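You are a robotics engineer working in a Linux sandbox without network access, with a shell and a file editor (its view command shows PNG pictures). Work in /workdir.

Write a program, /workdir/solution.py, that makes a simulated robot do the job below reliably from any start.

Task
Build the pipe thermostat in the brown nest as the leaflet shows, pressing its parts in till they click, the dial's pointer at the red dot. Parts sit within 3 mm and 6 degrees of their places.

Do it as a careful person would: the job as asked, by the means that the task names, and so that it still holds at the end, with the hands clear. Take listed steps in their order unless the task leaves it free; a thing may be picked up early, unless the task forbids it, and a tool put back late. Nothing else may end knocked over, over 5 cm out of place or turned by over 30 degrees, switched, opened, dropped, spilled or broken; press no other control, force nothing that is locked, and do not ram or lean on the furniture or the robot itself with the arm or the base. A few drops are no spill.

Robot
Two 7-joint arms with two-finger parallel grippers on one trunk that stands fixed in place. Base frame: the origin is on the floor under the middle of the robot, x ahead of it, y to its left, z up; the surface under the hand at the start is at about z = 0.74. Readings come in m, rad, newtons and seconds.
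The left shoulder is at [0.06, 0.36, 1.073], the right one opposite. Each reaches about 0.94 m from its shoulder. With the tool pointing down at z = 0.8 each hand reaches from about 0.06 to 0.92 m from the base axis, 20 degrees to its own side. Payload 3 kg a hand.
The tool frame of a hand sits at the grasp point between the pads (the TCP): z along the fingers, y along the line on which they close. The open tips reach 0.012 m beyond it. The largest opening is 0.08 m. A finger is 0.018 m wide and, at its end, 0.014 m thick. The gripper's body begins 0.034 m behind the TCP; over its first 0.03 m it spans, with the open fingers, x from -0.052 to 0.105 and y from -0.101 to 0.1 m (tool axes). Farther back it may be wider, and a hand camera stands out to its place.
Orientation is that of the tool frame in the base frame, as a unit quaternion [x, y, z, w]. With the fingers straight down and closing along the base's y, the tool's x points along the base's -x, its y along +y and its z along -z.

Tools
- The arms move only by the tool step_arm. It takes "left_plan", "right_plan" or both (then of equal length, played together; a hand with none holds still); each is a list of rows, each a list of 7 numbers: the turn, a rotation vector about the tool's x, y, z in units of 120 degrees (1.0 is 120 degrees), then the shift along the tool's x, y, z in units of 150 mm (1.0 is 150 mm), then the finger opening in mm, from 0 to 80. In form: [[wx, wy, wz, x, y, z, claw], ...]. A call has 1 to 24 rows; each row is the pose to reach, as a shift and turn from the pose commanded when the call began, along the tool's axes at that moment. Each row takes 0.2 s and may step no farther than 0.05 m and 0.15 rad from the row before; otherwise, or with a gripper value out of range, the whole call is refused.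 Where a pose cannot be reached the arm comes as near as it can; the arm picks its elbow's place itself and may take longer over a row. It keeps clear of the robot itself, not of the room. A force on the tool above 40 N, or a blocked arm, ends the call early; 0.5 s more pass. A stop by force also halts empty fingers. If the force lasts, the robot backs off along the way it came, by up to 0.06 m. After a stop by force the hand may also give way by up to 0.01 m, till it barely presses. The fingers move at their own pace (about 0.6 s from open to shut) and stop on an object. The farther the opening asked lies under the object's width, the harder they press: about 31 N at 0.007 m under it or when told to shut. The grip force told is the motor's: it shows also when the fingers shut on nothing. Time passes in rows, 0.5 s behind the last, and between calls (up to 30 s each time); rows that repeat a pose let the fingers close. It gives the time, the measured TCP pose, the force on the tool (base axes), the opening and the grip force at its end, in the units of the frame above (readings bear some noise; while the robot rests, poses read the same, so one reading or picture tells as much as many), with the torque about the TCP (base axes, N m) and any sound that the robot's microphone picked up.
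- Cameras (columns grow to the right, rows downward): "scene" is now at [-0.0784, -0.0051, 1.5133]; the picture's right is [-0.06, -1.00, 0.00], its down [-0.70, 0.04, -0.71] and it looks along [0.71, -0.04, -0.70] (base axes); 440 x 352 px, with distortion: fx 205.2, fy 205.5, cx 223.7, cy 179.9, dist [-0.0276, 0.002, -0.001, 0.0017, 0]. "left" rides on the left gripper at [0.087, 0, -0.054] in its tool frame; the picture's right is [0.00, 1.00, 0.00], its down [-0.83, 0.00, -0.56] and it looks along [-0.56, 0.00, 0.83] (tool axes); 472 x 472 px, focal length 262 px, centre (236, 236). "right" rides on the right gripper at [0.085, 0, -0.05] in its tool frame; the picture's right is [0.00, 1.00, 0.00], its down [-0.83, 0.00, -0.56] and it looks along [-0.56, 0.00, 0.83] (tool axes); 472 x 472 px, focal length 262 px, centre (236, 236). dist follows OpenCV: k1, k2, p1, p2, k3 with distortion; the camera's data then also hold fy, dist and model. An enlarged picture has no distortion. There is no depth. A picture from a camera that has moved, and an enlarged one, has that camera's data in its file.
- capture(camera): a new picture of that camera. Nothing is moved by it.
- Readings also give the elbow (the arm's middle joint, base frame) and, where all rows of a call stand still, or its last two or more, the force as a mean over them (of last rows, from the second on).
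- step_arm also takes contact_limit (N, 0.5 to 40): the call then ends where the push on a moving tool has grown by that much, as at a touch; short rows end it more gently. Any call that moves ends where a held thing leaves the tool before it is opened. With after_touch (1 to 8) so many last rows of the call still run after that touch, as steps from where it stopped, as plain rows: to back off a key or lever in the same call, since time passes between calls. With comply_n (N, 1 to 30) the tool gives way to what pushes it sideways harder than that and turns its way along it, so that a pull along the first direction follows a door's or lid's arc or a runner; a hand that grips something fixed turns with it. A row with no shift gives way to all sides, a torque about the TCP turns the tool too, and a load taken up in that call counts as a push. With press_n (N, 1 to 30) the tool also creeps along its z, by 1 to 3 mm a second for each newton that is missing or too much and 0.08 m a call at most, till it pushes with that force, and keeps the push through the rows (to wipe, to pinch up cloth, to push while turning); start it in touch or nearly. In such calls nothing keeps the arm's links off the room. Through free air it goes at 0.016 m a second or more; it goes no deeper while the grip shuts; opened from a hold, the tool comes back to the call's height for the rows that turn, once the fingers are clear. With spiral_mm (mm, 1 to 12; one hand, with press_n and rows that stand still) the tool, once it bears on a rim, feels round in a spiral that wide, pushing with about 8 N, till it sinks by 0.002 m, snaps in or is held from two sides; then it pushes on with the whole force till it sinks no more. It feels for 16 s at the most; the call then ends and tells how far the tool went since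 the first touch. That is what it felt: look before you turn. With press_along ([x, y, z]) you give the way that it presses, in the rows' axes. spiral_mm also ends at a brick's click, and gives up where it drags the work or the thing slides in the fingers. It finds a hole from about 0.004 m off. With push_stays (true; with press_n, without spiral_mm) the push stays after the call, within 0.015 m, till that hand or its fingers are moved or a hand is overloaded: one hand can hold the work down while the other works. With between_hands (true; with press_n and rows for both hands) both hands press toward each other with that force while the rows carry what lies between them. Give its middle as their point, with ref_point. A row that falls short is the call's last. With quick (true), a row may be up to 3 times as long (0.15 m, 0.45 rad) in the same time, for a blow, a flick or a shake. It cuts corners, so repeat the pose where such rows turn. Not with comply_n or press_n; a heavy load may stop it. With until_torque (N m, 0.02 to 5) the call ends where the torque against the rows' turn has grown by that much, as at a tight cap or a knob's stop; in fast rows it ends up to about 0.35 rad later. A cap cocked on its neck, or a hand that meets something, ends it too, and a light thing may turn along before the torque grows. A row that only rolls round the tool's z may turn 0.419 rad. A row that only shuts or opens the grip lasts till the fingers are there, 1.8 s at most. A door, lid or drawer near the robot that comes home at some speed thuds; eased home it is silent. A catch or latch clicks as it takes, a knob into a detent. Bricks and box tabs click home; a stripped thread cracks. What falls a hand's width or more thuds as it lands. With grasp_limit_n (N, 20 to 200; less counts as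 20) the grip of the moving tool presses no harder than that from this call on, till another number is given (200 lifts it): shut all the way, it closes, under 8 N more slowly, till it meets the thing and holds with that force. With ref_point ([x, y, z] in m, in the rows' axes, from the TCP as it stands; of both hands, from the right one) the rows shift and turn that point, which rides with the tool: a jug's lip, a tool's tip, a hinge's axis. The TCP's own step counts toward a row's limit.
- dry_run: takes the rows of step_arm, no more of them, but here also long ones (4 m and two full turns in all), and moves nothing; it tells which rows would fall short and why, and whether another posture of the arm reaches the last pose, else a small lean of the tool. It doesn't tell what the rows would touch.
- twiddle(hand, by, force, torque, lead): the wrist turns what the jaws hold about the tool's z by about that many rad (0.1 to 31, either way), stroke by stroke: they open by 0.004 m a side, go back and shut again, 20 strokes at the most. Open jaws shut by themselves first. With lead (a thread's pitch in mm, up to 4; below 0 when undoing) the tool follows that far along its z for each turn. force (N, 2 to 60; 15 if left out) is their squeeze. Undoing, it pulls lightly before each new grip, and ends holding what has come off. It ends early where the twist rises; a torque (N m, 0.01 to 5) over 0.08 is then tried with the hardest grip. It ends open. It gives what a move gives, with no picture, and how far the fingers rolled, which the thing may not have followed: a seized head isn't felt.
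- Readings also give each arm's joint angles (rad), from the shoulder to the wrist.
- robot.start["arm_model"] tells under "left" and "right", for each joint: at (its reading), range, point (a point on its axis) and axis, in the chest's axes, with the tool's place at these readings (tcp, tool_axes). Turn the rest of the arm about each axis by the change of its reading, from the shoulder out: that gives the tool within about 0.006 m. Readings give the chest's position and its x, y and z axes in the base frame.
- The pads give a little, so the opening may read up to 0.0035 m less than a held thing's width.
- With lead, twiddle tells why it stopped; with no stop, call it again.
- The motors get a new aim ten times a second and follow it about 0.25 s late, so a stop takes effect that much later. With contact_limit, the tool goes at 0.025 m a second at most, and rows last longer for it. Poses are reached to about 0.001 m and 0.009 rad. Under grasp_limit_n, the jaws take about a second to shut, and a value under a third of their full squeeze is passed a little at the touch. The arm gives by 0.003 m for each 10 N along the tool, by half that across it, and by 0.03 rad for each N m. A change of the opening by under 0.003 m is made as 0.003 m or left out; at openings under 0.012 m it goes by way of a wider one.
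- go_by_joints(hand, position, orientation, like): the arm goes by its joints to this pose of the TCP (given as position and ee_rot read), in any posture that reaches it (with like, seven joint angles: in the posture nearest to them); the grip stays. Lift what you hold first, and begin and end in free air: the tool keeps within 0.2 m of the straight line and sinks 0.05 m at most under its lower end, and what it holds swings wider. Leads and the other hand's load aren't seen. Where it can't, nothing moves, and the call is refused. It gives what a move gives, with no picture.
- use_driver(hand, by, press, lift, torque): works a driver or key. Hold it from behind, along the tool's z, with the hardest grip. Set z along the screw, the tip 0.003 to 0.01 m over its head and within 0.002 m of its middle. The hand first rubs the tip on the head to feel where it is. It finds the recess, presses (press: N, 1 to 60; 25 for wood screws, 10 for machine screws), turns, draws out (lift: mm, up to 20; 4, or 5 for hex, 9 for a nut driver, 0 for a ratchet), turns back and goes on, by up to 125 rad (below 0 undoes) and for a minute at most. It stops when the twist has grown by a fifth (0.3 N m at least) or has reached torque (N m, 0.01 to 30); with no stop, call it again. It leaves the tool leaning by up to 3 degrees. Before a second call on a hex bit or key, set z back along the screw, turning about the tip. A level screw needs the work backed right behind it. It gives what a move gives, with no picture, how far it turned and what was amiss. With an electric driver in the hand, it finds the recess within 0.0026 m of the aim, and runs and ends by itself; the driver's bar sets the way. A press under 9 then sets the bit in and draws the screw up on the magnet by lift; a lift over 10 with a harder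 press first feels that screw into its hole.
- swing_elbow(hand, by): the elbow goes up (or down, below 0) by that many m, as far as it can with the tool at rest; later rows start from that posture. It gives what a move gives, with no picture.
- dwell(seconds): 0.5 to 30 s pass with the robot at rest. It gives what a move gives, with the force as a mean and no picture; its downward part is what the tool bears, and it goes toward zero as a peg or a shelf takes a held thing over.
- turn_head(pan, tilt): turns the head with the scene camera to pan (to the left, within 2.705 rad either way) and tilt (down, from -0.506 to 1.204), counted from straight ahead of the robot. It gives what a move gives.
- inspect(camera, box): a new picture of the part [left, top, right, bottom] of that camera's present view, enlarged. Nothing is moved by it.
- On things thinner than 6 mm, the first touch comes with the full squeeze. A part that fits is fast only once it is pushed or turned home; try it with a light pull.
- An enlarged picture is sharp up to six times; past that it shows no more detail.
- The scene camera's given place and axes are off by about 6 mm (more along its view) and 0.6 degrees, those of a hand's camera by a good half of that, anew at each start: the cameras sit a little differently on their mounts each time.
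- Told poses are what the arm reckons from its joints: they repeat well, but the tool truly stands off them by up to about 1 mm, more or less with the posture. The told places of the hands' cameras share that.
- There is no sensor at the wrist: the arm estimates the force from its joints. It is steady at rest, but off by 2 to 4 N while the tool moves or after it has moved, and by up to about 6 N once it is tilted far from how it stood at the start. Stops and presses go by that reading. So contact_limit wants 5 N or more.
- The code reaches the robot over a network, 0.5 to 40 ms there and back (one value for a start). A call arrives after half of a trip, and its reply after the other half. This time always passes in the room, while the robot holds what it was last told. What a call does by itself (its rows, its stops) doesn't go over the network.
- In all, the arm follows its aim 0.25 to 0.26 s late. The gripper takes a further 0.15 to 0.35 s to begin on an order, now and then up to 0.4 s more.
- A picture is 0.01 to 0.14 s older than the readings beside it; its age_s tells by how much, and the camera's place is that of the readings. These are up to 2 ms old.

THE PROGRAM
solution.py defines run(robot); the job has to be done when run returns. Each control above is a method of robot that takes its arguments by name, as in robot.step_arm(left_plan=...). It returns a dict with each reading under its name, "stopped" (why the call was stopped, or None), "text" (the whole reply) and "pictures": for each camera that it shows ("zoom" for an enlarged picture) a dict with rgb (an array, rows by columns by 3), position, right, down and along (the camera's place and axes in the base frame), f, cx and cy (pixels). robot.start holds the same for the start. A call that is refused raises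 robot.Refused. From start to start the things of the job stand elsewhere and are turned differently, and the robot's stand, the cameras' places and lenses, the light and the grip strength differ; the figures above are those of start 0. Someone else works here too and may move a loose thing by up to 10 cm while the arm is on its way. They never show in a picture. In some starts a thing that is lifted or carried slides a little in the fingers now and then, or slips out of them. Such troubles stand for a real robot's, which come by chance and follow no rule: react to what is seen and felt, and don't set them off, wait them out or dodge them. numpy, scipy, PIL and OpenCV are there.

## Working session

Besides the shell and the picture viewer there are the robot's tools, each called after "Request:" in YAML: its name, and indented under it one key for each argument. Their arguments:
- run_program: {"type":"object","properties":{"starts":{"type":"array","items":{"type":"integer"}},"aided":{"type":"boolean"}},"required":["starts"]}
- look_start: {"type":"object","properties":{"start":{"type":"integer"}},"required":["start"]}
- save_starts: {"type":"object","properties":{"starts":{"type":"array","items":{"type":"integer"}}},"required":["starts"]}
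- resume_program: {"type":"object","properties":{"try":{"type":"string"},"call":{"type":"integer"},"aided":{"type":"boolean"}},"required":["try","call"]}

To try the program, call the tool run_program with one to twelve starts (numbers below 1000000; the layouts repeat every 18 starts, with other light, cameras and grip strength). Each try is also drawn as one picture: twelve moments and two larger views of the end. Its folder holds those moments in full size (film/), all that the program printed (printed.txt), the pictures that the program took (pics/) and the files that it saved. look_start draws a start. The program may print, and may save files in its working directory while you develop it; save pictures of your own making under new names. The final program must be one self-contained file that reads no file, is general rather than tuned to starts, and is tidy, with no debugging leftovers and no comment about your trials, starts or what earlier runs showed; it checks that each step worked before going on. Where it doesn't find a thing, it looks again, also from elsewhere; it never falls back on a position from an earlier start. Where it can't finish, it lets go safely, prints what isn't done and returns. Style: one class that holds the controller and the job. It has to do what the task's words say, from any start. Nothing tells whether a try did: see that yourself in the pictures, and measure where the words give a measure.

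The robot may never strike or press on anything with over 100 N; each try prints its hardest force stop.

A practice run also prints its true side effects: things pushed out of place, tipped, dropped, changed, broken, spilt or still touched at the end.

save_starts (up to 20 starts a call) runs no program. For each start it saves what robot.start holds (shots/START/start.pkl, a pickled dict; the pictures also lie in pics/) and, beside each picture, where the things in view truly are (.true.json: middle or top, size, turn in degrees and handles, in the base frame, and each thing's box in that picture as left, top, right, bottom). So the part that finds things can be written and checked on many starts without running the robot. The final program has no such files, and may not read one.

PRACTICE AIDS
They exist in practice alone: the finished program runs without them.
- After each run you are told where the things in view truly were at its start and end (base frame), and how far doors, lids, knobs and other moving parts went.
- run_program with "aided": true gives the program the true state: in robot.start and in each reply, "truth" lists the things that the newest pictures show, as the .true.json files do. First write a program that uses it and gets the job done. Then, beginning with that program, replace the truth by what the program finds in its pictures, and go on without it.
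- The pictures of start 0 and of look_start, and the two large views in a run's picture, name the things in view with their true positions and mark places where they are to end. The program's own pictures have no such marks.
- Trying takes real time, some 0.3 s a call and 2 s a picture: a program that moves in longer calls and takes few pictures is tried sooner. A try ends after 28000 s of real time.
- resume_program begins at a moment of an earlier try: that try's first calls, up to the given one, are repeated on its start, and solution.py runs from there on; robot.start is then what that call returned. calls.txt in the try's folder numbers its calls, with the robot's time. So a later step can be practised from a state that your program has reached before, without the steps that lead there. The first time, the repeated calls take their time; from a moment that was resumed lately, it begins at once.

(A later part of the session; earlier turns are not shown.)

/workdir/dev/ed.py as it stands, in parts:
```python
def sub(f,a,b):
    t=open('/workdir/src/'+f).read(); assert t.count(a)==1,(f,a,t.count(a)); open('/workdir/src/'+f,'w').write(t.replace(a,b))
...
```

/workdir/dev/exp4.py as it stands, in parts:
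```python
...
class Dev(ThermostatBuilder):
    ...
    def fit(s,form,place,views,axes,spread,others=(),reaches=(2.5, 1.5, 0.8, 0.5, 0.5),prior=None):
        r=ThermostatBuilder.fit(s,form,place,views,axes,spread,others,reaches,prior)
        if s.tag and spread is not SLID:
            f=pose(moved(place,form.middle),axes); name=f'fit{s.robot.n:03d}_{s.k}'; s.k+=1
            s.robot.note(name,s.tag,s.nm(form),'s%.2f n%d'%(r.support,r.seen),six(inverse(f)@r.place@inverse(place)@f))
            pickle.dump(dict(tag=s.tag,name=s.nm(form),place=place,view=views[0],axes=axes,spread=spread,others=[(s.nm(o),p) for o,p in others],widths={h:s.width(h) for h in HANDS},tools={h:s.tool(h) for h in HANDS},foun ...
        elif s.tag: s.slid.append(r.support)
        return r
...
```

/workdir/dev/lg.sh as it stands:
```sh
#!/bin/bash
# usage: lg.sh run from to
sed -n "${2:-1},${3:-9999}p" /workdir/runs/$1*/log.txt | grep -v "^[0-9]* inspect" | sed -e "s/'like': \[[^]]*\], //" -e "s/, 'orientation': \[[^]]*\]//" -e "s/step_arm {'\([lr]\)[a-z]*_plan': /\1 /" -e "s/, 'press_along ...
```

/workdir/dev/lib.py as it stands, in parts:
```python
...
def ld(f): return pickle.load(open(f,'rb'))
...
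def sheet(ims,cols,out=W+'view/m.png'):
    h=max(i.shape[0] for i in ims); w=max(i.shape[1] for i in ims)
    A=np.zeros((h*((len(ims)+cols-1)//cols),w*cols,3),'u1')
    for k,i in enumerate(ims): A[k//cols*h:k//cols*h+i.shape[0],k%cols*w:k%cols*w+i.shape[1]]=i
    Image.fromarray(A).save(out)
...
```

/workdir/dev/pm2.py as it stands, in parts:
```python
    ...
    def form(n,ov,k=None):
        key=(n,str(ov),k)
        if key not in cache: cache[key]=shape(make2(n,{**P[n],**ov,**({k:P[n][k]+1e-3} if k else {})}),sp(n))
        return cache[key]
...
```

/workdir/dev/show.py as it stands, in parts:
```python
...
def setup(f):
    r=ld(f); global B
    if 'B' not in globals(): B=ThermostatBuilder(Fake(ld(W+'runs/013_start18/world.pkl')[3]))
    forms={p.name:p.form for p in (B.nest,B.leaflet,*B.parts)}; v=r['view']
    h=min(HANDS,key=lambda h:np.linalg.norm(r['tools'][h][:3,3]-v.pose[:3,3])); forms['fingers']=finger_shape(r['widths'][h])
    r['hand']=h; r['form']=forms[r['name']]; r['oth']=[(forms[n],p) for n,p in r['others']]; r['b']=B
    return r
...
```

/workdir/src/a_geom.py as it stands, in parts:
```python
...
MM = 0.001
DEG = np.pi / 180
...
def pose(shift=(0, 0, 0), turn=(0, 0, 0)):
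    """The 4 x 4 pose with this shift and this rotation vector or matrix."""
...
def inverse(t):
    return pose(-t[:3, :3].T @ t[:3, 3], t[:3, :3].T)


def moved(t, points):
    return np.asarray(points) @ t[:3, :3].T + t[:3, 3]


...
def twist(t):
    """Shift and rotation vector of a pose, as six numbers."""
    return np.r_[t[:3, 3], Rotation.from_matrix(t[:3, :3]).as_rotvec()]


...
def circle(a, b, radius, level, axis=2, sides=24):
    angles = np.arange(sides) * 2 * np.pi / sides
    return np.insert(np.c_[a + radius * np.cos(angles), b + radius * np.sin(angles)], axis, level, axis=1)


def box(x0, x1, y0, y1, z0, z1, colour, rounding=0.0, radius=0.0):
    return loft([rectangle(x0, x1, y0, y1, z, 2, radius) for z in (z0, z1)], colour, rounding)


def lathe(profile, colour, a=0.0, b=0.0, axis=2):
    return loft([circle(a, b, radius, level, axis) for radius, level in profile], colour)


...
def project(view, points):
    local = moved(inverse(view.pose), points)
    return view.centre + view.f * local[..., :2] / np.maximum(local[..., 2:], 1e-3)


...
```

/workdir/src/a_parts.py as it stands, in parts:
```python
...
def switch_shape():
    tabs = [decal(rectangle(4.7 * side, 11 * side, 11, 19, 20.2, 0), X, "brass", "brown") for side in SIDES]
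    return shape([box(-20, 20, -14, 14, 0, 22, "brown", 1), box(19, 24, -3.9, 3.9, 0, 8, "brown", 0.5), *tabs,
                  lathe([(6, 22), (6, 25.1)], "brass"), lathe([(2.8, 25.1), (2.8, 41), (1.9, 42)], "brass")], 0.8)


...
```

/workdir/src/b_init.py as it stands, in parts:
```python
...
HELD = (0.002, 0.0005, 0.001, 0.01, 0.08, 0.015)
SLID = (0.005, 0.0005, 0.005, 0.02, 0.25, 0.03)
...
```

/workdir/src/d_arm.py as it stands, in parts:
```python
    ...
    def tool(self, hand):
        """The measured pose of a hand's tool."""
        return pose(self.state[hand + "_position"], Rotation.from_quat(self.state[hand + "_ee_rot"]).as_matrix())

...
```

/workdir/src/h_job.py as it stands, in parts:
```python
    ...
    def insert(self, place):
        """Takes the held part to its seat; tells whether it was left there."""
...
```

```bash
cd /workdir; W=170 dev/lg.sh 021_start36 | sed -n 40,130p; cat dev/t_plan.py
```

```text
36 l go [0.772, -0.014, 0.825]} -> t49.3 [771.5, -14.2, 824.2] F[0.4, -0.8, -0.3] w44.3 g34 
## fit037_2 refit_load base shell s0.99 n258 [-0.02, -0.01, -0.02, -0.07, 0.01, -0.01]
## fit038_3 refit_work nest s1.00 n124 [-2.3, -0.21, -1.56, -0.08, 0.01, 0.04]
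39 l 11 [0.1, 0.1, 0, -5.1, 2.3, 30.2, 0.0], contact_limit: 8} -> t52.6 [769.5, -14.1, 794.1] F[0.8, -1.0, -0.3] w44.3 g35 
## fit040_4 refit_load base shell s0.90 n258 [-0.12, -0.02, 0.08, -0.02, -0.04, -0.03]
## fit041_5 refit_work nest s0.99 n150 [0.11, 0.36, 0.24, 0.12, 0.21, 0.06]
42 l 4 [-0.2, -0.1, -0.1, -1.9, -0.2, 9.5, 0.0], contact_limit: 8} -> t54.4 [769.5, -14.1, 784.5] F[0, -0.2, 0.5] w44.3 g34 
43 l 9 [0, 0, 0, -2.2, 0, 12.8, 0.0], contact_limit: 6} -> t56.8 [769.6, -13.6, 772.7] F[0.3, -2.0, 2.1] w44.3 g33 
44 l 12 [0, 0, 0, 0, 0, 0, 0.0], press_n: 10, comply_n: 3} -> t59.7 [770, -13.4, 772.5] F[-2.3, -0.4, 10.1] w44.3 g34 
## pressed base shell True NOCLICK part in frame [-0.34, 0.54, -0.84, 0.03, -0.58, 0.06]
45 l go [0.77, -0.013, 0.772]} -> t60.5 [770, -13.2, 772.5] F[-0.6, -0.2, 2.0] w44.3 g35 
46 l 5 [0, 0, 0, 0, 0, 0, 57.4]} -> t62.4 [770, -13.2, 772.5] F[0.3, -0.6, 1.1] w57.2 g0 
47 l 7 [0, 0, 0, 9.1, 0.1, -49.2, 57.4]} -> t64.3 [769.8, -13.1, 822.6] F[2.1, -2.6, 0.8] w57.2 g0 
## fit048_6 refit_work nest s0.96 n218 [-0.28, -0.16, -0.01, 0.04, 0.01, -0.05]
## fit049_7 seated base shell s0.89 n274 [0.5, 0.42, -0.12, -0.25, -0.06, 0.06]
## plan switch left w40 tilt -35 yaw -56 bench {}
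50 l 5 [0, 0, 0, 0, 0, 0, 46.0]} -> t72.3 [769.8, -13.1, 822.6] F[2.0, -2.6, 0.8] w46.2 g0 
51 l go [0.831, 0.159, 0.819]} -> t75.5 [831.1, 160, 818.6] F[0.1, -0.4, 2.0] w46.2 g0 
52 l go [0.845, 0.36, 0.814]} -> t78.6 [844.7, 360, 814.1] F[1.1, -2.3, -0.9] w46.2 g0 
## fit053_8 look_again switch s0.89 n284 [-0.23, -1.0, 0.25, -0.02, 0.05, 0.08]
54 l 3 [0, 0, -0.1, 7.9, -0.7, 12.5, 46.0]} -> t79.9 [845.3, 359.2, 799.4] F[1.0, -1.6, -1.3] w46.2 g0 
55 l 9 [0, 0, 0, 20.1, 0, 28.7, 46.0], contact_limit: 8} -> t82.2 [845.2, 359.1, 764.5] F[1.1, -0.3, -1.3] w46.2 g0 
56 l 5 [0, 0, 0, 0, 0, 0, 0.0]} -> t84.2 [845.2, 359.2, 764.3] F[1.0, -0.4, -1.3] w39.3 g34 
57 l 7 [0, 0, 0, -28.7, -0.1, -41.0, 0.0]} -> t86.1 [844.8, 358.2, 814.1] F[0.7, -2.6, -0.3] w39.3 g35 
## fit058_9 refit_load switch s0.87 n189 [-0.2, -0.06, -0.5, 0.14, -0.14, -0.02]
## dest [0.603 0.112 0.74 ]
59 l go [0.608, 0.121, 0.811]} -> t90.8 [608.4, 120.7, 811.3] F[1.7, -0.6, 2.0] w39.3 g34 
## fit060_10 refit_load switch s0.99 n188 [0.07, 0.03, -0.04, -0.05, 0.11, -0.09]
61 l 11 [0, -0.1, 0.1, -34.5, -0.1, 24.0, 0.0], contact_limit: 8} -> t93.7 [608.6, 120.9, 768.9] F[4.1, -1.2, 1.7] w39.3 g34 
62 l 5 [0, 0, 0, -7.4, 0, 5.2, 0.0], contact_limit: 6} -> t95.3 [608.4, 120.8, 761.3] F[2.7, -1.2, 4.7] w39.3 g34 
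63 l go [0.608, 0.121, 0.761]} -> t96.0 [608.4, 120.8, 761.4] F[3.3, -1.4, 2.1] w39.3 g34 
64 l 5 [0, 0, 0, 0, 0, 0, 46.0]} -> t98.0 [608.4, 120.8, 761.4] F[3.2, -1.2, 1.6] w46.4 g0 
65 l 7 [0, 0, 0, 40.9, 0.1, -28.7, 46.0]} -> t99.9 [607.9, 120.7, 811.6] F[3.5, -1.9, 0.7] w46.4 g0 
## plan switch left w40 tilt -0 yaw -120 seat {}
66 l go [0.608, 0.121, 0.841]} -> t101.3 [608.0, 120.6, 841.1] F[4.3, -1.3, 0.3] w46.4 g0 
67 l go [0.603, 0.112, 0.847]} -> t105.1 [603.1, 111.9, 847.0] F[1.5, -0.6, -0.1] w46.4 g0 
68 l go [0.603, 0.112, 0.817]} -> t106.0 [603.5, 111.4, 816.9] F[1.3, -1.3, -0.6] w46.4 g0 
## fit069_11 look_again switch s0.89 n304 [-0.65, -0.27, -0.4, -0.04, 0, 0.15]
70 l 4 [0, 0, -0.1, -0.6, -0.4, 15.4, 46.0]} -> t107.4 [602.6, 111.4, 801.2] F[1.0, -0.2, 0.4] w46.4 g0 
71 l 9 [0, 0, 0, 0, 0, 35.0, 46.0], contact_limit: 8} -> t109.8 [602.8, 111.7, 766.2] F[0, 0.1, 0.6] w46.4 g0 
72 l 5 [0, 0, 0, 0, 0, 0, 0.0]} -> t111.7 [602.8, 111.7, 766.2] F[0.1, 0, 0.6] w39.1 g34 
73 l 7 [0, 0, 0, 0, 0, -50, 0.0]} -> t113.6 [602.7, 112.1, 816.1] F[-1.3, -2.2, -0.7] w39.1 g34 
## fit074_12 refit_load switch s0.72 n314 [0.27, -0.04, -0.7, -0.07, -0.09, 0.09]
## slid? True best 0.73 [0.28, -0.05, -0.69, -0.07, -0.09, 0.09]
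## dest seat
75 l go [0.769, 0.011, 0.83]} -> t117.6 [769.4, 10.7, 830.9] F[0.9, -0.9, -0.7] w39.1 g34 
## fit076_13 refit_load switch s0.58 n313 [-0.01, 0.04, 0.11, -0.03, -0.2, -0.05]
## slid? True best 0.66 [-1.86, -0.01, 1.74, 0.42, 7.54, 0.83]
## fit077_14 refit_work nest s0.94 n228 [0.49, -0.3, 0.44, -0.12, -0.01, 0.01]
## fit077_15 refit_work base shell s0.80 n187 [0.32, 0.48, -0.03, 0, 0, -0.01]
78 l 7 [0, 0, 0, 0, -0.1, -50, 0.0]} -> t121.6 [768.7, 10.9, 880.7] F[1.7, 0.6, 1.3] w39.1 g34 
## fit079_16 refit_load switch s0.63 n311 [0.35, 0.07, -1.25, 0.04, -3.64, -0.3]
## dest [0.613 0.202 0.74 ]
80 l go [0.614, 0.201, 0.817]} -> t124.7 [613.6, 201.4, 816.7] F[1.7, -1.0, 1.3] w39.1 g34 
## fit081_17 refit_load switch s0.78 n314 [0.69, -0.01, -0.3, -0.32, -3.19, -0.4]
82 l 11 [0.3, 3.2, 0.4, 1.8, -0.2, 42.2, 0.0], contact_limit: 8} -> t127.6 [612.9, 201.5, 774.3] F[0.9, -0.4, -1.6] w39.1 g34 
83 l 5 [0, 0, 0, 0.1, 0, 9.0, 0.0], contact_limit: 6} -> t129.1 [613.2, 201.5, 766.4] F[0.5, 0.1, 2.7] w39.1 g34 
84 l go [0.613, 0.202, 0.766]} -> t129.9 [613.1, 201.5, 766.4] F[1.1, -0.2, 0.7] w39.1 g34 
85 l 5 [0, 0, 0, 0, 0, 0, 46.0]} -> t131.8 [613.1, 201.5, 766.4] F[1.1, -0.2, 0.4] w46.2 g0 
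86 l 7 [0, 0, 0, -0.5, -0.1, -50, 46.0]} -> t133.8 [613.2, 201.6, 816.6] F[1.7, -0.4, -0.3] w46.2 g0 
## plan switch left w40 tilt 0 yaw -30 seat {}
87 l go [0.613, 0.202, 0.816]} -> t137.2 [612.8, 201.7, 816.6] F[1.0, -2.0, 1.4] w46.2 g0 
88 l go [0.613, 0.202, 0.817]} -> t140.0 [612.9, 201.8, 817.0] F[-0.4, -1.7, 0.2] w46.2 g0 
## fit089_18 look_again switch s0.87 n305 [0.74, -0.57, -0.44, -0.02, -0.03, -0.12]
90 l 4 [0, 0, 0.1, -0.9, -0.1, 15.4, 46.0]} -> t141.5 [613.9, 200.9, 801.7] F[0.7, -1.0, 0.9] w46.2 g0 
91 l 9 [0, 0, 0, 0, 0, 35.0, 46.0], contact_limit: 8} -> t143.8 [613.6, 200.8, 767.1] F[0, -2.5, 1.5] w46.2 g0 
92 l 5 [0, 0, 0, 0, 0, 0, 0.0]} -> t145.7 [613.7, 200.7, 766.8] F[0.3, -3.0, 0.6] w39.1 g33 
93 l 7 [0, 0, 0, 0, 0, -50, 0.0]} -> t147.7 [613.6, 200.7, 816.7] F[-0.8, 0, -1.4] w39.1 g34 
## fit094_19 refit_load switch s0.76 n316 [0.18, -0.02, -0.21, 0.28, 0.21, 0.01]
## slid? True best 0.78 [0.16, 0.01, -0.2, 0.28, 0.21, 0.01]
## dest seat
95 l go [0.77, 0.011, 0.831]} -> t151.8 [769.8, 10.8, 831.0] F[1.5, -0.4, -0.9] w39.1 g34 
## fit096_20 refit_load switch s0.68 n309 [0.18, -0.02, 0.23, 0.12, 1.51, 0.11]
## fit097_21 refit_work nest s1.00 n229 [-0.35, 0.22, -0.41, 0.08, -0.09, 0.01]
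## fit097_22 refit_work base shell s0.92 n190 [0.34, 0.42, -0.01, 0.01, 0, -0.06]
98 l 10 [-0.2, -1.6, -0.1, 0.4, 0, 29.1, 0.0], contact_limit: 8} -> t154.8 [769.8, 10.7, 802.2] F[2.1, -1.0, 0.1] w39.1 g34 
## fit099_23 refit_load switch s0.63 n318 [0.02, 0.04, -0.28, 0.01, -0.94, -0.07]
## fit100_24 refit_work nest s0.78 n214 [0.22, 0.02, -0.34, 0.08, -0.02, 0.07]
## fit100_25 refit_work base shell s0.90 n138 [0.23, 0.39, 0, 0, 0, 0.01]
101 l 4 [-0.1, 0.9, -0.1, 0.2, -0.2, 10.6, 0.0], contact_limit: 8} -> t156.7 [769.8, 11.1, 791.6] F[0.3, -0.9, 0.2] w39.1 g34 
102 l 9 [0, 0, 0, 0.2, -0.1, 13.0, 0.0], contact_limit: 6} -> t159.0 [770.5, 10.8, 781.9] F[-0.6, -0.9, 3.6] w39.1 g34 
103 l 12 [0, 0, 0, 0, 0, 0, 0.0], press_n: 28, comply_n: 3} -> t162.0 [770.3, 11.2, 780.2] F[-0.3, -0.9, 28.4] w39.1 g34 heard: snap
## pressed switch True click part in frame [-0.03, 0.66, -0.4, 0.7, -0.3, -0.13]
104 l go [0.77, 0.011, 0.78]} -> t162.7 [770.2, 11.2, 780.2] F[-0.3, -0.6, -0.2] w39.1 g34 
105 l 5 [0, 0, 0, 0, 0, 0, 46.0]} -> t164.5 [770.2, 11.2, 780.2] F[0, -0.7, -0.5] w46.2 g0 
106 l 7 [0, 0, 0, -1.3, 0.2, -50, 46.0]} -> t166.4 [770.4, 11.2, 830.2] F[0.4, -1.4, 1.1] w46.2 g0 
## fit107_26 refit_work nest s0.99 n269 [-0.2, 0.05, 0.05, -0.09, 0, -0.09]
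## fit107_27 refit_work base shell s0.74 n160 [0.29, 0.35, 0.01, 0, 0, 0.03]
## fit108_28 seated switch s0.89 n249 [-0.19, 0.02, 0.63, -0.03, -0.41, -0.13]
## plan terminal block right w30 tilt -35 yaw 65 bench {}
109 l go [0.4, 0.36, 1.0]} -> t176.3 [400, 360, 999.8] F[0.2, 0.1, 1.1] w46.2 g0 
from lib import *
def world(k):
    d=glob.glob(W+f'runs/01[34]_start{k}')[0]; w=ld(d+'/world.pkl'); b=ThermostatBuilder(Fake(w[3]))
    for p,pl in zip((b.nest,b.leaflet,*b.parts),w[0]): p.place=pl
    b.ground,b.front=w[1],w[2]; b.state=w[5]
    thin=(b.ground==CLUTTER)&(map_grid()[...,1]>-0.42); b.ground[thin]=BARE
    if k==34:
        for i,n in ((2,'white terminal block'),(4,'black cable grommet')):
            p=b.parts[i]; t=w[4][n]; p.place=resting(p.form,p.rests[0],t['centre'],t['yaw']*DEG)
    return b
def saved(f):
    w=ld(f); b=ThermostatBuilder(Fake(w['start']))
    for p,pl in zip((b.nest,b.leaflet,*b.parts),w['places']): p.place=pl
    for p,h in zip(b.parts,w['home']): p.home=h
    b.ground=cv2.imdecode(w['ground'],0); b.front=w['front']; b.lens=w['lens']; b.frame=w['frame']; b.chart()
    return b,next(p for p in b.parts if p.name==w['part'])
def desc(t): return '%d/%d'%(np.degrees(np.arctan2(t[2,0],-t[2,2])).round(),np.degrees(np.arctan2(-t[0,1],t[1,1])).round())
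class Sim(ThermostatBuilder):
    def carry(s,p,m):
        s.load=Record(hand=m.hand,part=p,pose=inverse(m.grip),move=m,origin=p.place); src=p.place@m.grip; p.place=None
        e=s.destination(); s.load=None
        s.line+=' [%s %s w%.0f %s>%s %s]'%(p.name[:3],m.hand[0],m.width*1000,desc(src),desc(e.place@m.grip),'ROUGH' if m.rough else '' if e.remaining else 'SEAT')
        p.place=e.place; p.home=not e.remaining
    def survey(s,*a): s.line+=' STUCK '+a[0][0].name; return False
if __name__=='__main__':
  for k in map(int,sys.argv[1:]):
    b=world(k); b.__class__=Sim; b.line=f'{k}:'; t0=time.time()
    ok=all(b.install(p) for p in b.parts)
    print(b.line,ok,'%.0fs'%(time.time()-t0),flush=True)
```

```bash
cd /workdir; W=170 dev/lg.sh 021_start36 | sed -n 130,175p; ls runs/021_start36 | head -80 | tr '\n' ' '
```

```text
109 l go [0.4, 0.36, 1.0]} -> t176.3 [400, 360, 999.8] F[0.2, 0.1, 1.1] w46.2 g0 
110 r 5 [0, 0, 0, 0, 0, 0, 36.0]} -> t178.2 [399.6, -360.1, 1000.3] F[-0.2, 0.2, -0.4] w36.1 g0 
111 r go [0.638, -0.042, 0.811]} -> t181.5 [638.9, -42.2, 811.1] F[-1.1, -1.7, 0.8] w36.1 g0 
## fit112_29 look_again terminal block s1.00 n400 [-1.19, 0.26, 0.21, 0.03, -0.01, 0.2]
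113 r 3 [-0.1, 0, -0.2, 8.7, 1.2, 12.0, 36.0]} -> t182.8 [637.9, -41.8, 796.4] F[0.2, -1.9, 0.4] w36.1 g0 
114 r 9 [0, 0, 0, 20.1, 0, 28.7, 36.0], contact_limit: 8} -> t185.1 [636.7, -41.4, 761.5] F[-1.2, -1.1, 1.3] w36.1 g0 
115 r 5 [0, 0, 0, 0, 0, 0, 0.0]} -> t187.1 [636.8, -41.5, 761.5] F[-1.2, -0.9, 1.0] w29.1 g34 
116 r 7 [0, 0, 0, -28.7, 0, -40.9, 0.0]} -> t189.0 [637.0, -41.9, 811.6] F[-1.4, -2.4, -0.6] w29.1 g33 
## fit117_30 refit_load terminal block s0.98 n223 [0.04, -0.01, -0.74, 0.07, -2.58, -0.1]
## dest [0.633 0.2   0.749]
118 r go [0.629, 0.1, 0.812]} -> t192.4 [629.3, 100.2, 812.2] F[0.3, -2.0, 0.6] w29.1 g34 
119 r go [0.614, 0.2, 0.811]} -> t195.4 [614.9, 200.4, 811.1] F[-0.2, -0.1, -0.5] w29.1 g34 
## fit120_31 refit_load terminal block s0.94 n218 [0.04, 0, -0.31, 0.05, -1.23, -0.03]
121 r 11 [0, 1.2, 0, 22.2, -0.1, 35.8, 0.0], contact_limit: 8} -> t198.3 [614.4, 200.2, 768.8] F[0.7, 0.3, 0.0] w29.1 g34 
122 r 5 [0, 0, 0, 4.7, 0, 7.7, 0.0], contact_limit: 6} -> t200.2 [614.4, 200.6, 762.6] F[0.1, 0.3, -0.3] w29.1 g34 stopped in row 5 (right hand): the force on the tool ch
123 r 2 [0, 0.1, -0.2, 1.0, -0.6, 2.5, 0.0], contact_limit: 6} -> t201.5 [615.5, 199.8, 763.0] F[-0.1, -0.5, 0.0] w29.1 g34 stopped in row 2 (right hand): the force on th
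124 r go [0.616, 0.2, 0.763]} -> t202.2 [615.4, 200, 763.1] F[0.4, 0.2, 0.0] w29.1 g34 
125 r 5 [0, 0, 0, 0, 0, 0, 36.0]} -> t204.2 [615.4, 200, 763.1] F[0.2, 0, -0.1] w36.1 g0 
126 r 7 [0, 0, 0, -25.7, 0.2, -42.9, 36.0]} -> t206.1 [615.3, 200, 813.1] F[-0.3, -0.3, -0.4] w36.1 g0 
## plan terminal block right w30 tilt -35 yaw -0 bench {}
127 r go [0.613, 0.2, 0.811]} -> t211.9 [613.5, 200.5, 810.9] F[0.2, 0.1, -0.1] w36.1 g0 
## fit128_32 look_again terminal block s1.00 n400 [0.9, 0.09, 0.43, 0, -0.05, -0.49]
129 r 3 [0.3, 0, 0.4, 7.6, 0.2, 12.4, 36.0]} -> t213.2 [614.1, 200.4, 796.6] F[0.1, 1.0, -0.6] w36.1 g0 
130 r 9 [0, 0, 0, 20.1, 0, 28.7, 36.0], contact_limit: 8} -> t215.5 [614.0, 200, 762.3] F[0.5, 0.3, 0.2] w36.1 g0 
131 r 5 [0, 0, 0, 0, 0, 0, 0.0]} -> t217.4 [614.1, 200.5, 762.4] F[1.6, 0.4, 2.6] w29.1 g34 
132 r 7 [0, 0, 0, -28.7, 0, -40.9, 0.0]} -> t219.4 [614.4, 199.9, 811.5] F[0.7, 0.2, -0.6] w29.1 g33 
## fit133_33 refit_load terminal block s0.96 n215 [-0.11, -0.05, -0.08, 0.04, -3.72, -0.05]
## dest [0.633 0.2   0.749]
134 r go [0.614, 0.2, 0.812]} -> t220.7 [613.9, 200.1, 811.7] F[0, 0.5, -0.1] w29.1 g33 
## fit135_34 refit_load terminal block s0.95 n221 [0.17, 0, -0.17, 0.05, -0.22, -0.01]
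136 r 11 [0, 0.2, 0, 21.6, -0.1, 36.1, 0.0], contact_limit: 8} -> t223.6 [614.3, 200, 769.3] F[0.2, -0.3, 0.0] w29.1 g34 
137 r 5 [0, 0, 0, 4.6, 0, 7.7, 0.0], contact_limit: 6} -> t225.5 [614.5, 200.1, 763.5] F[1.1, 0.3, 0.7] w29.1 g34 stopped in row 5 (right hand): the force on the tool cha
138 r 2 [-0.2, -0.1, 0, 1.5, -0.1, 2.4, 0.0], contact_limit: 6} -> t226.7 [614.2, 200.2, 763.4] F[0.3, 0.2, 0.2] w29.1 g34 stopped in row 2 (right hand): the force on the
139 r go [0.614, 0.2, 0.763]} -> t227.5 [614.4, 200, 763.4] F[0.3, 0.3, 0.4] w29.1 g34 
140 r 5 [0, 0, 0, 0, 0, 0, 36.0]} -> t229.2 [614.4, 200, 763.4] F[0.7, 0.1, 0.3] w36.1 g0 
141 r 7 [0, 0, 0, -25.9, 0.1, -42.8, 36.0]} -> t231.2 [614.2, 199.9, 812.7] F[0.5, 0, -0.3] w36.1 g0 
## plan terminal block right w30 tilt -35 yaw -0 bench {}
142 r go [0.613, 0.2, 0.811]} -> t237.1 [613.2, 199.9, 811.2] F[-0.1, 0.3, 0.1] w36.1 g0 
## fit143_35 look_again terminal block s1.00 n400 [0.57, 0.44, 0.4, 0.01, -0.05, 0.11]
144 r 3 [-0.1, 0, -0.1, 7.9, 0.4, 12.3, 36.0]} -> t238.3 [614.0, 200.6, 797.2] F[-1.0, -1.0, -0.4] w36.1 g0 
145 r 9 [0, 0, 0, 20.1, 0, 28.7, 36.0], contact_limit: 8} -> t240.7 [613.9, 200.2, 762.1] F[0.8, 0.1, -0.4] w36.1 g0 
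146 r 5 [0, 0, 0, 0, 0, 0, 0.0]} -> t242.6 [613.9, 200.2, 762.0] F[0.6, 0.2, -0.6] w29.1 g34 
147 r 7 [0, 0, 0, -28.7, 0, -40.9, 0.0]} -> t244.5 [613.9, 200.5, 812.0] F[0.1, 0.9, -0.7] w29.1 g34 
## fit148_36 refit_load terminal block s0.93 n213 [-0.45, -0.05, -0.44, 0.06, -3.63, -0.08]
## dest [0.633 0.2   0.749]
149 r go [0.614, 0.2, 0.811]} -> t245.8 [613.9, 200.3, 811.7] F[-0.1, 0.5, -0.7] w29.1 g34 
calls.txt film film.png fit030_0.pkl fit035_1.pkl fit037_2.pkl fit038_3.pkl fit040_4.pkl fit041_5.pkl fit048_6.pkl fit049_7.pkl fit053_8.pkl fit058_9.pkl fit060_10.pkl fit069_11.pkl fit074_12.pkl fit076_13.pkl fit077_14.pkl fit077_15.pkl fit079_16.pkl fit081_17.pkl fit089_18.pkl fit094_19.pkl fit096_20.pkl fit097_21.pkl fit097_22.pkl fit099_23.pkl fit100_24.pkl fit100_25.pkl fit107_26.pkl fit107_27.pkl fit108_28.pkl fit112_29.pkl fit117_30.pkl fit120_31.pkl fit128_32.pkl fit133_33.pkl fit135_34.pkl fit143_35.pkl fit148_36.pkl fit150_37.pkl fit157_38.pkl fit162_39.pkl fit164_40.pkl fit171_41.pkl fit176_42.pkl fit178_43.pkl fit186_44.pkl fit191_45.pkl fit193_46.pkl fit201_47.pkl fit206_48.pkl fit208_49.pkl fit215_50.pkl fit220_51.pkl fit222_52.pkl fit229_53.pkl fit234_54.pkl fit236_55.pkl fit244_56.pkl fit249_57.pkl fit255_58.pkl fit263_59.pkl fit268_60.pkl fit273_61.pkl fit281_62.pkl fit286_63.pkl fit289_64.pkl fit290_65.pkl fit290_66.pkl fit292_67.pkl fit293_68.pkl fit293_69.pkl fit300_70.pkl fit300_71.pkl fit301_72.pkl fit307_73.pkl fit312_74.pkl fit315_75.pkl fit325_76.pkl 
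```

```bash
cd /workdir/dev; cat show.py; S=1.3 C=3 python show.py 021_start36 12 13 16 17 20 23
```

```text
from lib import *
def setup(f):
    r=ld(f); global B
    if 'B' not in globals(): B=ThermostatBuilder(Fake(ld(W+'runs/013_start18/world.pkl')[3]))
    forms={p.name:p.form for p in (B.nest,B.leaflet,*B.parts)}; v=r['view']
    h=min(HANDS,key=lambda h:np.linalg.norm(r['tools'][h][:3,3]-v.pose[:3,3])); forms['fingers']=finger_shape(r['widths'][h])
    r['hand']=h; r['form']=forms[r['name']]; r['oth']=[(forms[n],p) for n,p in r['others']]; r['b']=B
    return r
if __name__=='__main__':
    d=glob.glob(W+'runs/'+sys.argv[1]+'*')[0]; ims=[]
    for a in sys.argv[2:]:
        f=glob.glob(f'{d}/fit*_{a}.pkl')[0]; r=setup(f)
        im=draw(r['b'],r['form'],r['found'].place,r['view'],r['oth'],S=float(os.environ.get('S',1.0)),gain=1.6)
        cv2.putText(im,f"{a} {r['tag']} {r['name']} {r['found'].support:.2f}",(4,14),0,0.5,(255,255,0),1); ims.append(im)
    sheet(ims,int(os.environ.get('C',4)))
```

View /workdir/view/m.png

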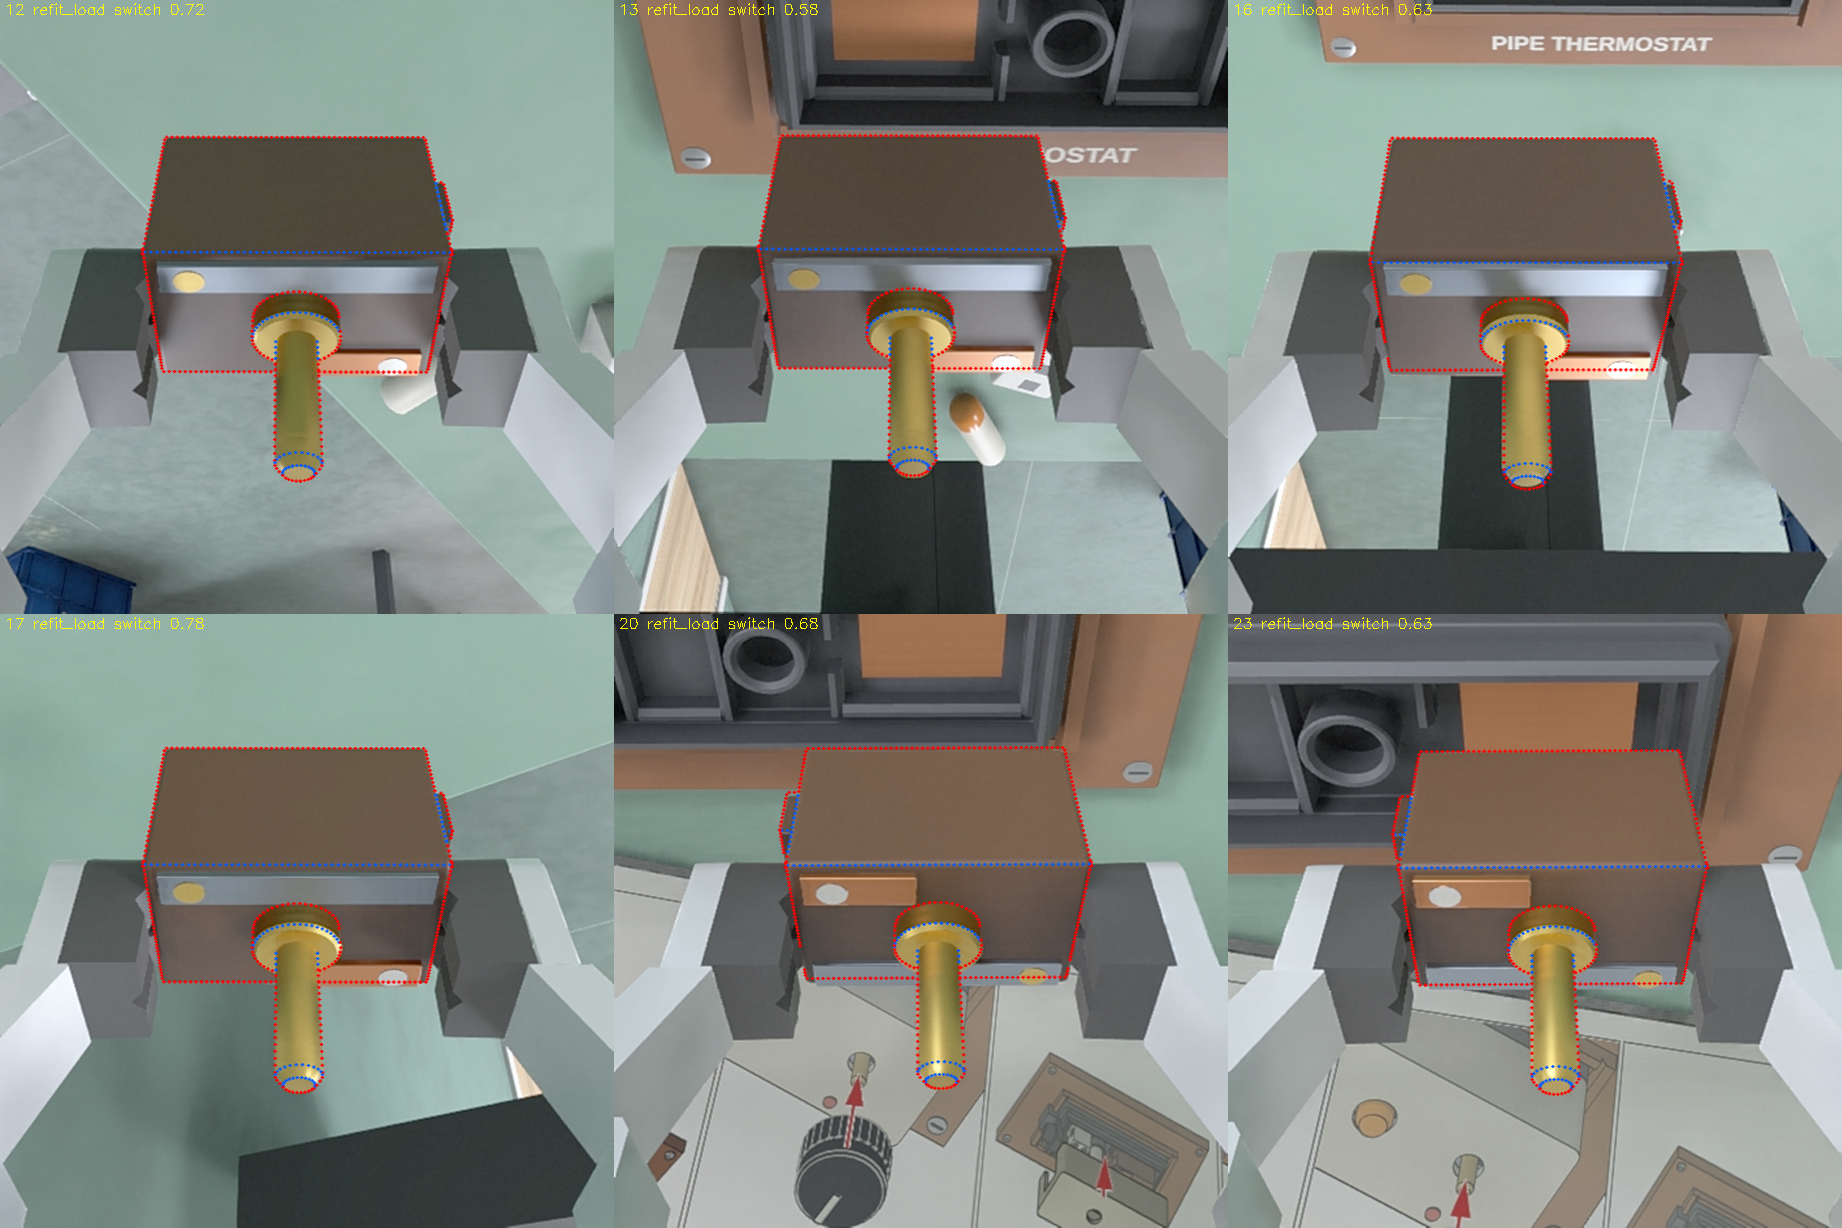

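```bash
cd /workdir/dev; cat lib.py; cat > orth.py <<'EOF'
from show import *
# orth.py run idx level [axis] : image laid on a plane of the part
def orth(r,level,R=24,s=14,axis=2,mid=(0,0)):
    a=np.arange(-R*s,R*s)/s
    g=np.stack(np.meshgrid(a+mid[0],-a+mid[1]),-1); g=np.insert(g,axis,level,axis=-1)*MM
    px=project(r['view'],moved(r['found'].place,g)).astype(np.float32)
    im=cv2.remap(r['view'].rgb,px,None,cv2.INTER_CUBIC); im=np.clip(im*1.3,0,255).astype(np.uint8)
    for k in range(-R,R+1,2):
        c=(255,255,0) if k%10==0 else (0,255,255); p=(k+R)*s
        for q in range(0,2*R*s,2*s): cv2.circle(im,(p,q),1 if k%10==0 else 0,c,-1)
    return im
if __name__=='__main__':
    ims=[]
    for a in sys.argv[2:]:
        run,i=a.split(':'); r=setup(glob.glob(W+f'runs/{run}*/fit*_{i}.pkl')[0]); ims.append(orth(r,float(sys.argv[1])))
    sheet(ims,3)
EOF
python orth.py 23 021_start36:12 021_start36:20 021_start36:11 021_start36:18 021_start36:28 021_start36:23
```

```text
import sys,pickle,glob,time,os
from PIL import Image
W='/workdir/'
SRC=['a_geom','a_parts','b_init','d_arm','c_vision']
def source(extra=()):
    names=sorted(f for f in os.listdir(W+'src') if f.endswith('.py'))
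    out=''
    for n in names:
        t=open(W+'src/'+n).read()
        out+=('\n\n' if n=='b_init.py' else '\n' if n>'b_init.py' and not n.startswith('z') else '')+t
    return out
exec(source())
class Fake:
    class Refused(Exception): pass
    def __init__(s,start): s.start=start
def rdir(k): return glob.glob(W+f'runs/01[01]_start{k}')[0]
def ld(f): return pickle.load(open(f,'rb'))
def draw(b,form,place,view,others=(),S=1.5,gain=1.3,im=None):
    if im is None: im=cv2.resize((255*(view.rgb/255.)**(1/gain)).astype('u1'),None,fx=S,fy=S,interpolation=cv2.INTER_CUBIC)
    e=b.visible_edges(form,place,view,others)
    for p,s in zip(e.pixels,e.strong):
        cv2.circle(im,tuple((((p+0.5)*S-0.5)*8).astype(int).tolist()),8,(255,0,0) if s else (0,90,255),-1,cv2.LINE_AA,3)
    return im
def sheet(ims,cols,out=W+'view/m.png'):
    h=max(i.shape[0] for i in ims); w=max(i.shape[1] for i in ims)
    A=np.zeros((h*((len(ims)+cols-1)//cols),w*cols,3),'u1')
    for k,i in enumerate(ims): A[k//cols*h:k//cols*h+i.shape[0],k%cols*w:k%cols*w+i.shape[1]]=i
    Image.fromarray(A).save(out)
np.set_printoptions(suppress=True,linewidth=200)
```

View /workdir/view/m.png

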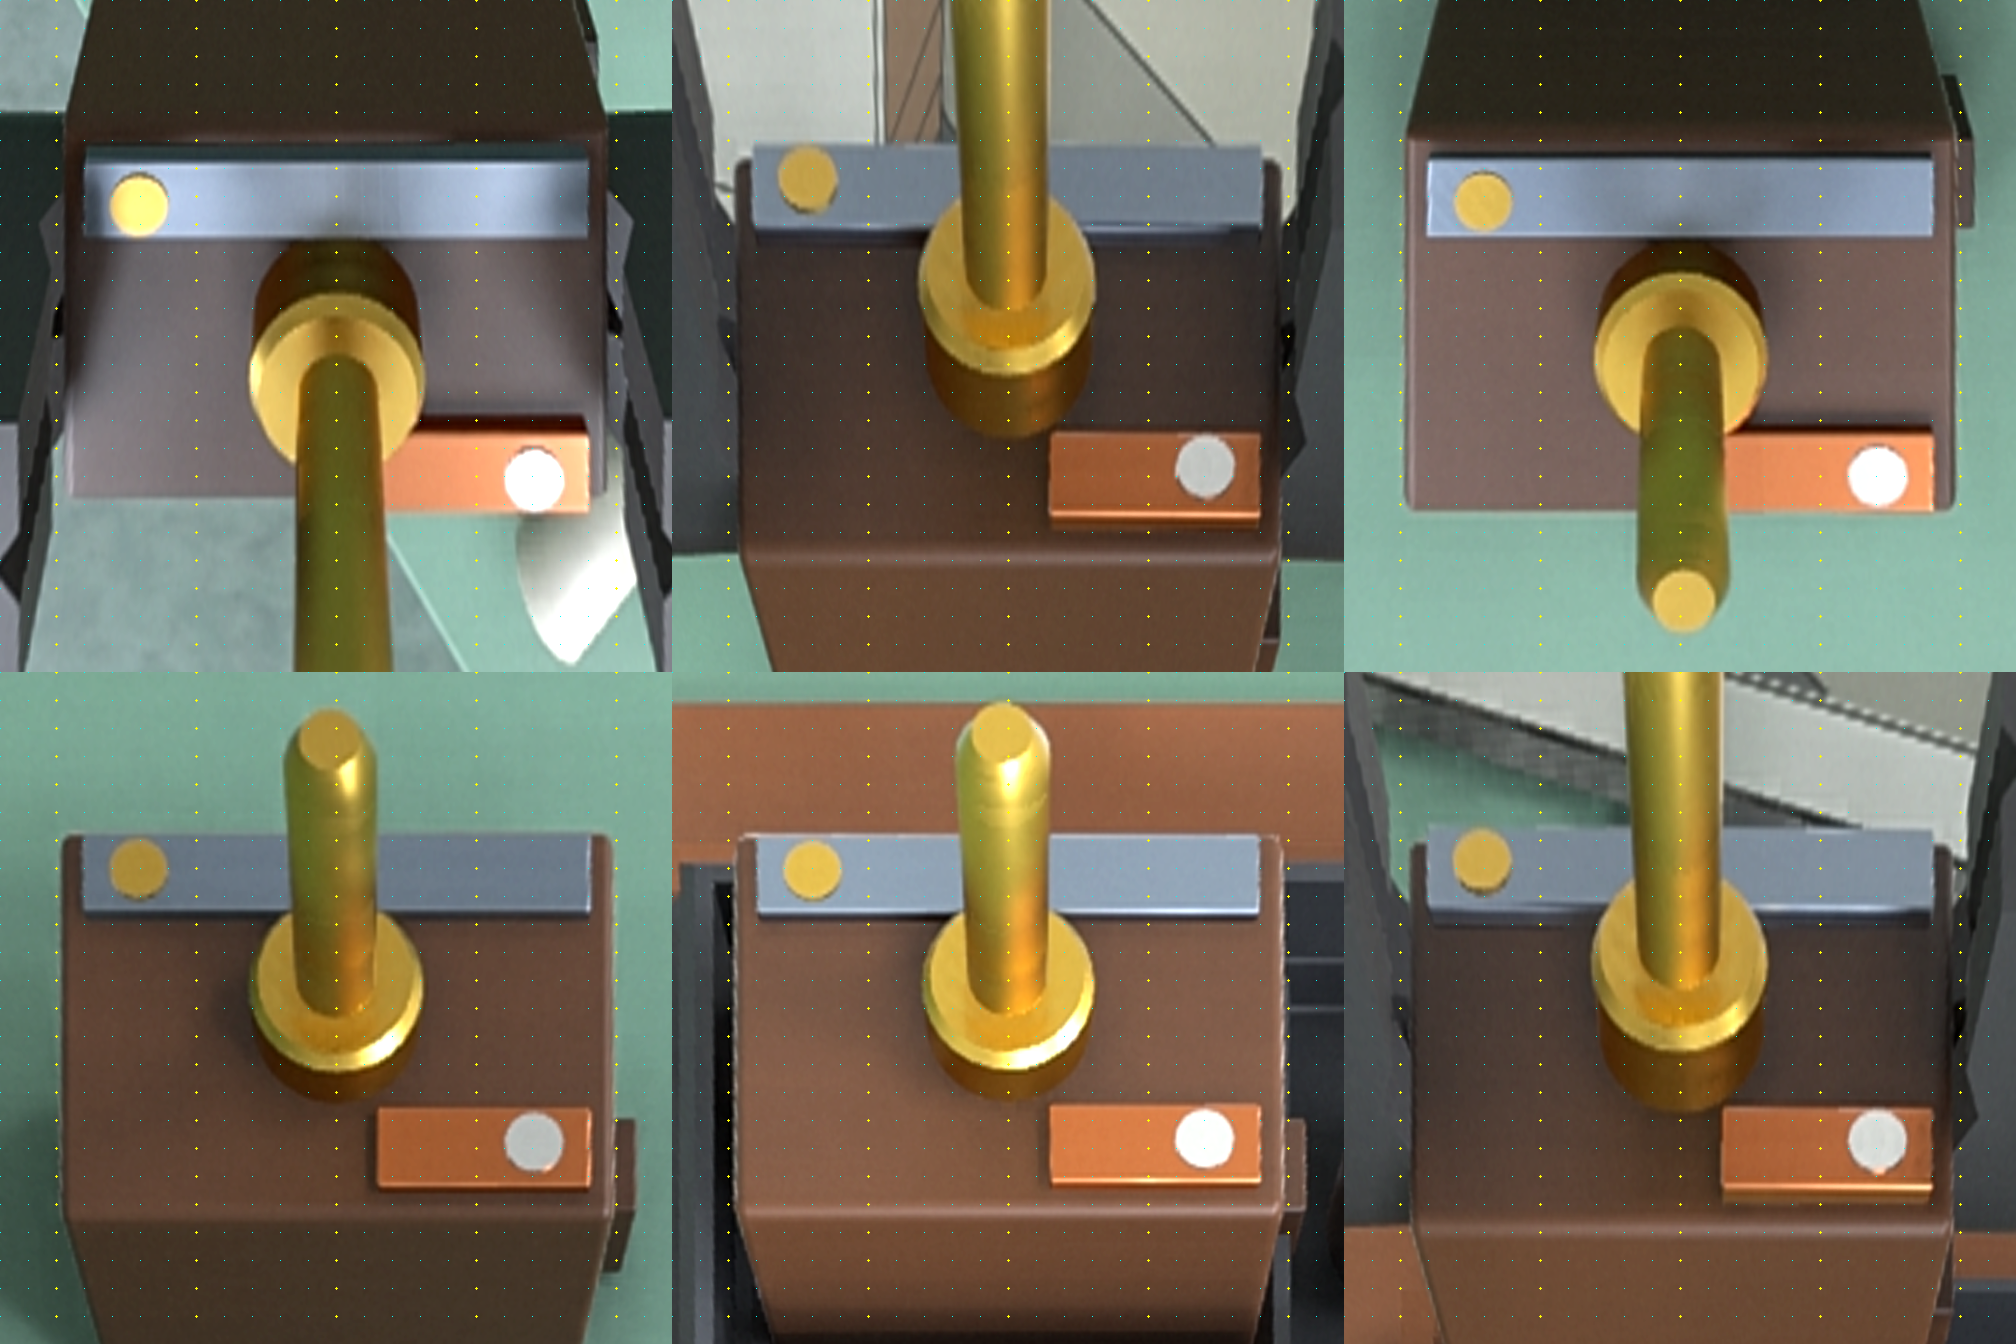

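```bash
cd /workdir/dev; cat > p1.py <<'EOF'
from ed import *
sub('a_parts.py','''                  lathe([(6, 22), (6, 25.1)], "brass"), lathe([(2.8, 25.1), (2.8, 41), (1.9, 42)], "brass")], 0.8)''',
'''                  box(-18, 18, 7, 12.6, 22, 23, "steel"), box(3, 18, -12.6, -7, 22, 23, "orange"),
                  lathe([(6, 22), (6, 25.1), (5.1, 26)], "brass"), lathe([(2.8, 26), (2.8, 41), (1.9, 42)], "brass")], 0.8)''')
EOF
cat ed.py; python p1.py
cat > t_slid.py <<'EOF'
from show import *
def six(t): return np.round(twist(t)*[1000,1000,1000,57.3,57.3,57.3],1).tolist()
want=sys.argv[2] if len(sys.argv)>2 else ''
for d in sorted(glob.glob(W+'runs/'+sys.argv[1]+'*')):
  for f in sorted(glob.glob(d+'/fit*.pkl')):
    r=ld(f)
    if r['tag']!='refit_load' or want not in r['name']: continue
    r=setup(f); b=r['b']; tool=r['tools'][r['hand']]; form=r['form']; place=r['place']
    first=b.fit(form,place,[r['view']],tool[:3,:3],HELD,r['oth'])
    lp=inverse(tool)@place
    slides = [pose([x * MM, 0, z * MM], Y * turn * DEG) for x in (-4, 0, 4) for z in (-1, 4) for turn in (-12, 0, 12)]
    fits=[b.fit(form,tool@s@lp,[r['view']],tool[:3,:3],SLID,r['oth'],(4,2.5,1.5,.8,.5,.5),prior=place) for s in slides]
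    fr=pose(moved(place,form.middle),tool[:3,:3])
    dv=lambda a,c:np.array(six(inverse(fr)@a@inverse(c)@fr))
    far=[q for q in fits if np.abs(dv(q.place,first.place)[:3]).max()>0.8 or np.abs(dv(q.place,first.place)[3:]).max()>3]
    q=max(far,key=lambda q:q.support,default=None)
    print(d[-7:],os.path.basename(f),r['name'][:6],'old %.2f new %.2f'%(r['found'].support,first.support),dv(first.place,place)[[0,2,4]],'' if q is None else 'far %+.2f %s'%(q.support-first.support,dv(q.place,first.place)[[0,2,4]]),flush=True)
EOF
python t_slid.py 021 switch
```

```text
def sub(f,a,b):
    t=open('/workdir/src/'+f).read(); assert t.count(a)==1,(f,a,t.count(a)); open('/workdir/src/'+f,'w').write(t.replace(a,b))
def cut(f,start,end,new):
    t=open('/workdir/src/'+f).read(); i=t.index(start); j=len(t) if end is None else t.index(end,i+1); open('/workdir/src/'+f,'w').write(t[:i]+new+t[j:])
start36 fit058_9.pkl switch old 0.87 new 0.93 [-0.1 -0.5 -0.2] far -0.62 [  3.9   3.9 -22.4]
start36 fit060_10.pkl switch old 0.99 new 0.99 [ 0.1 -0.   0. ] far -0.64 [ -7.9  10.1 -20.8]
start36 fit074_12.pkl switch old 0.72 new 0.85 [ 0.2 -0.7  0. ] far -0.52 [ 1.8  6.3 28.3]
start36 fit076_13.pkl switch old 0.58 new 0.73 [-0.1  0.1  0.1] far -0.32 [  3.2   0.8 -13.6]
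start36 fit079_16.pkl switch old 0.63 new 0.81 [ 1.1 -1.6 -7.2] far -0.40 [-1.8  1.6 14.3]
start36 fit081_17.pkl switch old 0.78 new 0.90 [ 0.8 -0.4 -3.6] far -0.56 [ 1.7  4.8 22.4]
start36 fit094_19.pkl switch old 0.76 new 0.82 [ 0.1 -0.2  0.3] far -0.25 [  0.4   1.5 -10.1]
start36 fit096_20.pkl switch old 0.68 new 0.80 [ 0.1 -0.   0.2] far -0.31 [-1.9 -0.6  8. ]
start36 fit099_23.pkl switch old 0.63 new 0.74 [ 0.1 -0.4 -1.3] far -0.26 [-0.8  1.5  5.9]
start37 fit078_10.pkl switch old 0.97 new 0.98 [-0.2 -0.1  0.2] far -0.27 [-0.4  0.3 -5.8]
start37 fit083_11.pkl switch old 0.98 new 0.99 [ 0.  -0.  -0.2] far -0.73 [  3.2   2.4 -38.8]
start37 fit095_13.pkl switch old 0.73 new 0.85 [ 0.1 -0.4  0.3] far -0.48 [ 0.7 -1.4  9.4]
start37 fit097_14.pkl switch old 0.70 new 0.82 [ 0.  -0.  -0.1] far -0.23 [0.9 1.  7.1]
start37 fit100_17.pkl switch old 0.65 new 0.78 [-0.1 -0.   0.3] far -0.37 [-1.1 -1.   7. ]
start38 fit057_9.pkl switch old 0.88 new 0.82 [ 0.1 -0.5 -0. ] far -0.35 [ -0.5   1.6 -12.6]
start38 fit060_10.pkl switch old 0.92 new 0.89 [ 0.  -0.1 -0.4] far -0.28 [ -7.8   1.4 -20. ]
start38 fit075_12.pkl switch old 0.95 new 0.99 [ 0.5 -0.1  0.3] far -0.09 [-0.2  1.4  4.8]
start38 fit079_13.pkl switch old 0.83 new 0.82 [ 0.   0.1 -0. ] far -0.12 [-0.4  1.9  5.8]
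start38 fit092_15.pkl switch old 0.79 new 0.92 [ 0.7 -0.6  0.2] far -0.40 [  1.2   1.1 -11.4]
start38 fit094_16.pkl switch old 0.68 new 0.82 [ 0.1 -0.   0.5] far -0.44 [  4.2   0.7 -20.1]
start38 fit097_19.pkl switch old 0.64 new 0.79 [ 0.1 -0.1  0.1] far -0.40 [  3.9   0.4 -16.5]
start39 fit058_9.pkl switch old 0.95 new 0.97 [0.  0.2 0. ] far -0.06 [-0.3  1.5  4.6]
start39 fit061_10.pkl switch old 0.83 new 0.81 [ 0.1 -0.   0.1] far -0.07 [-0.4  1.7  4.7]
start39 fit073_12.pkl switch old 0.74 new 0.87 [-0.3 -0.4  0.3] far -0.58 [ 1.2  6.1 27.4]
start39 fit075_13.pkl switch old 0.73 new 0.86 [-0.1  0.1  0.3] far -0.33 [-0.6 -0.5  4.1]
start39 fit078_16.pkl switch old 0.65 new 0.80 [ 0.1 -0.   0.1] far -0.39 [-1.5 -0.9  8.2]
```

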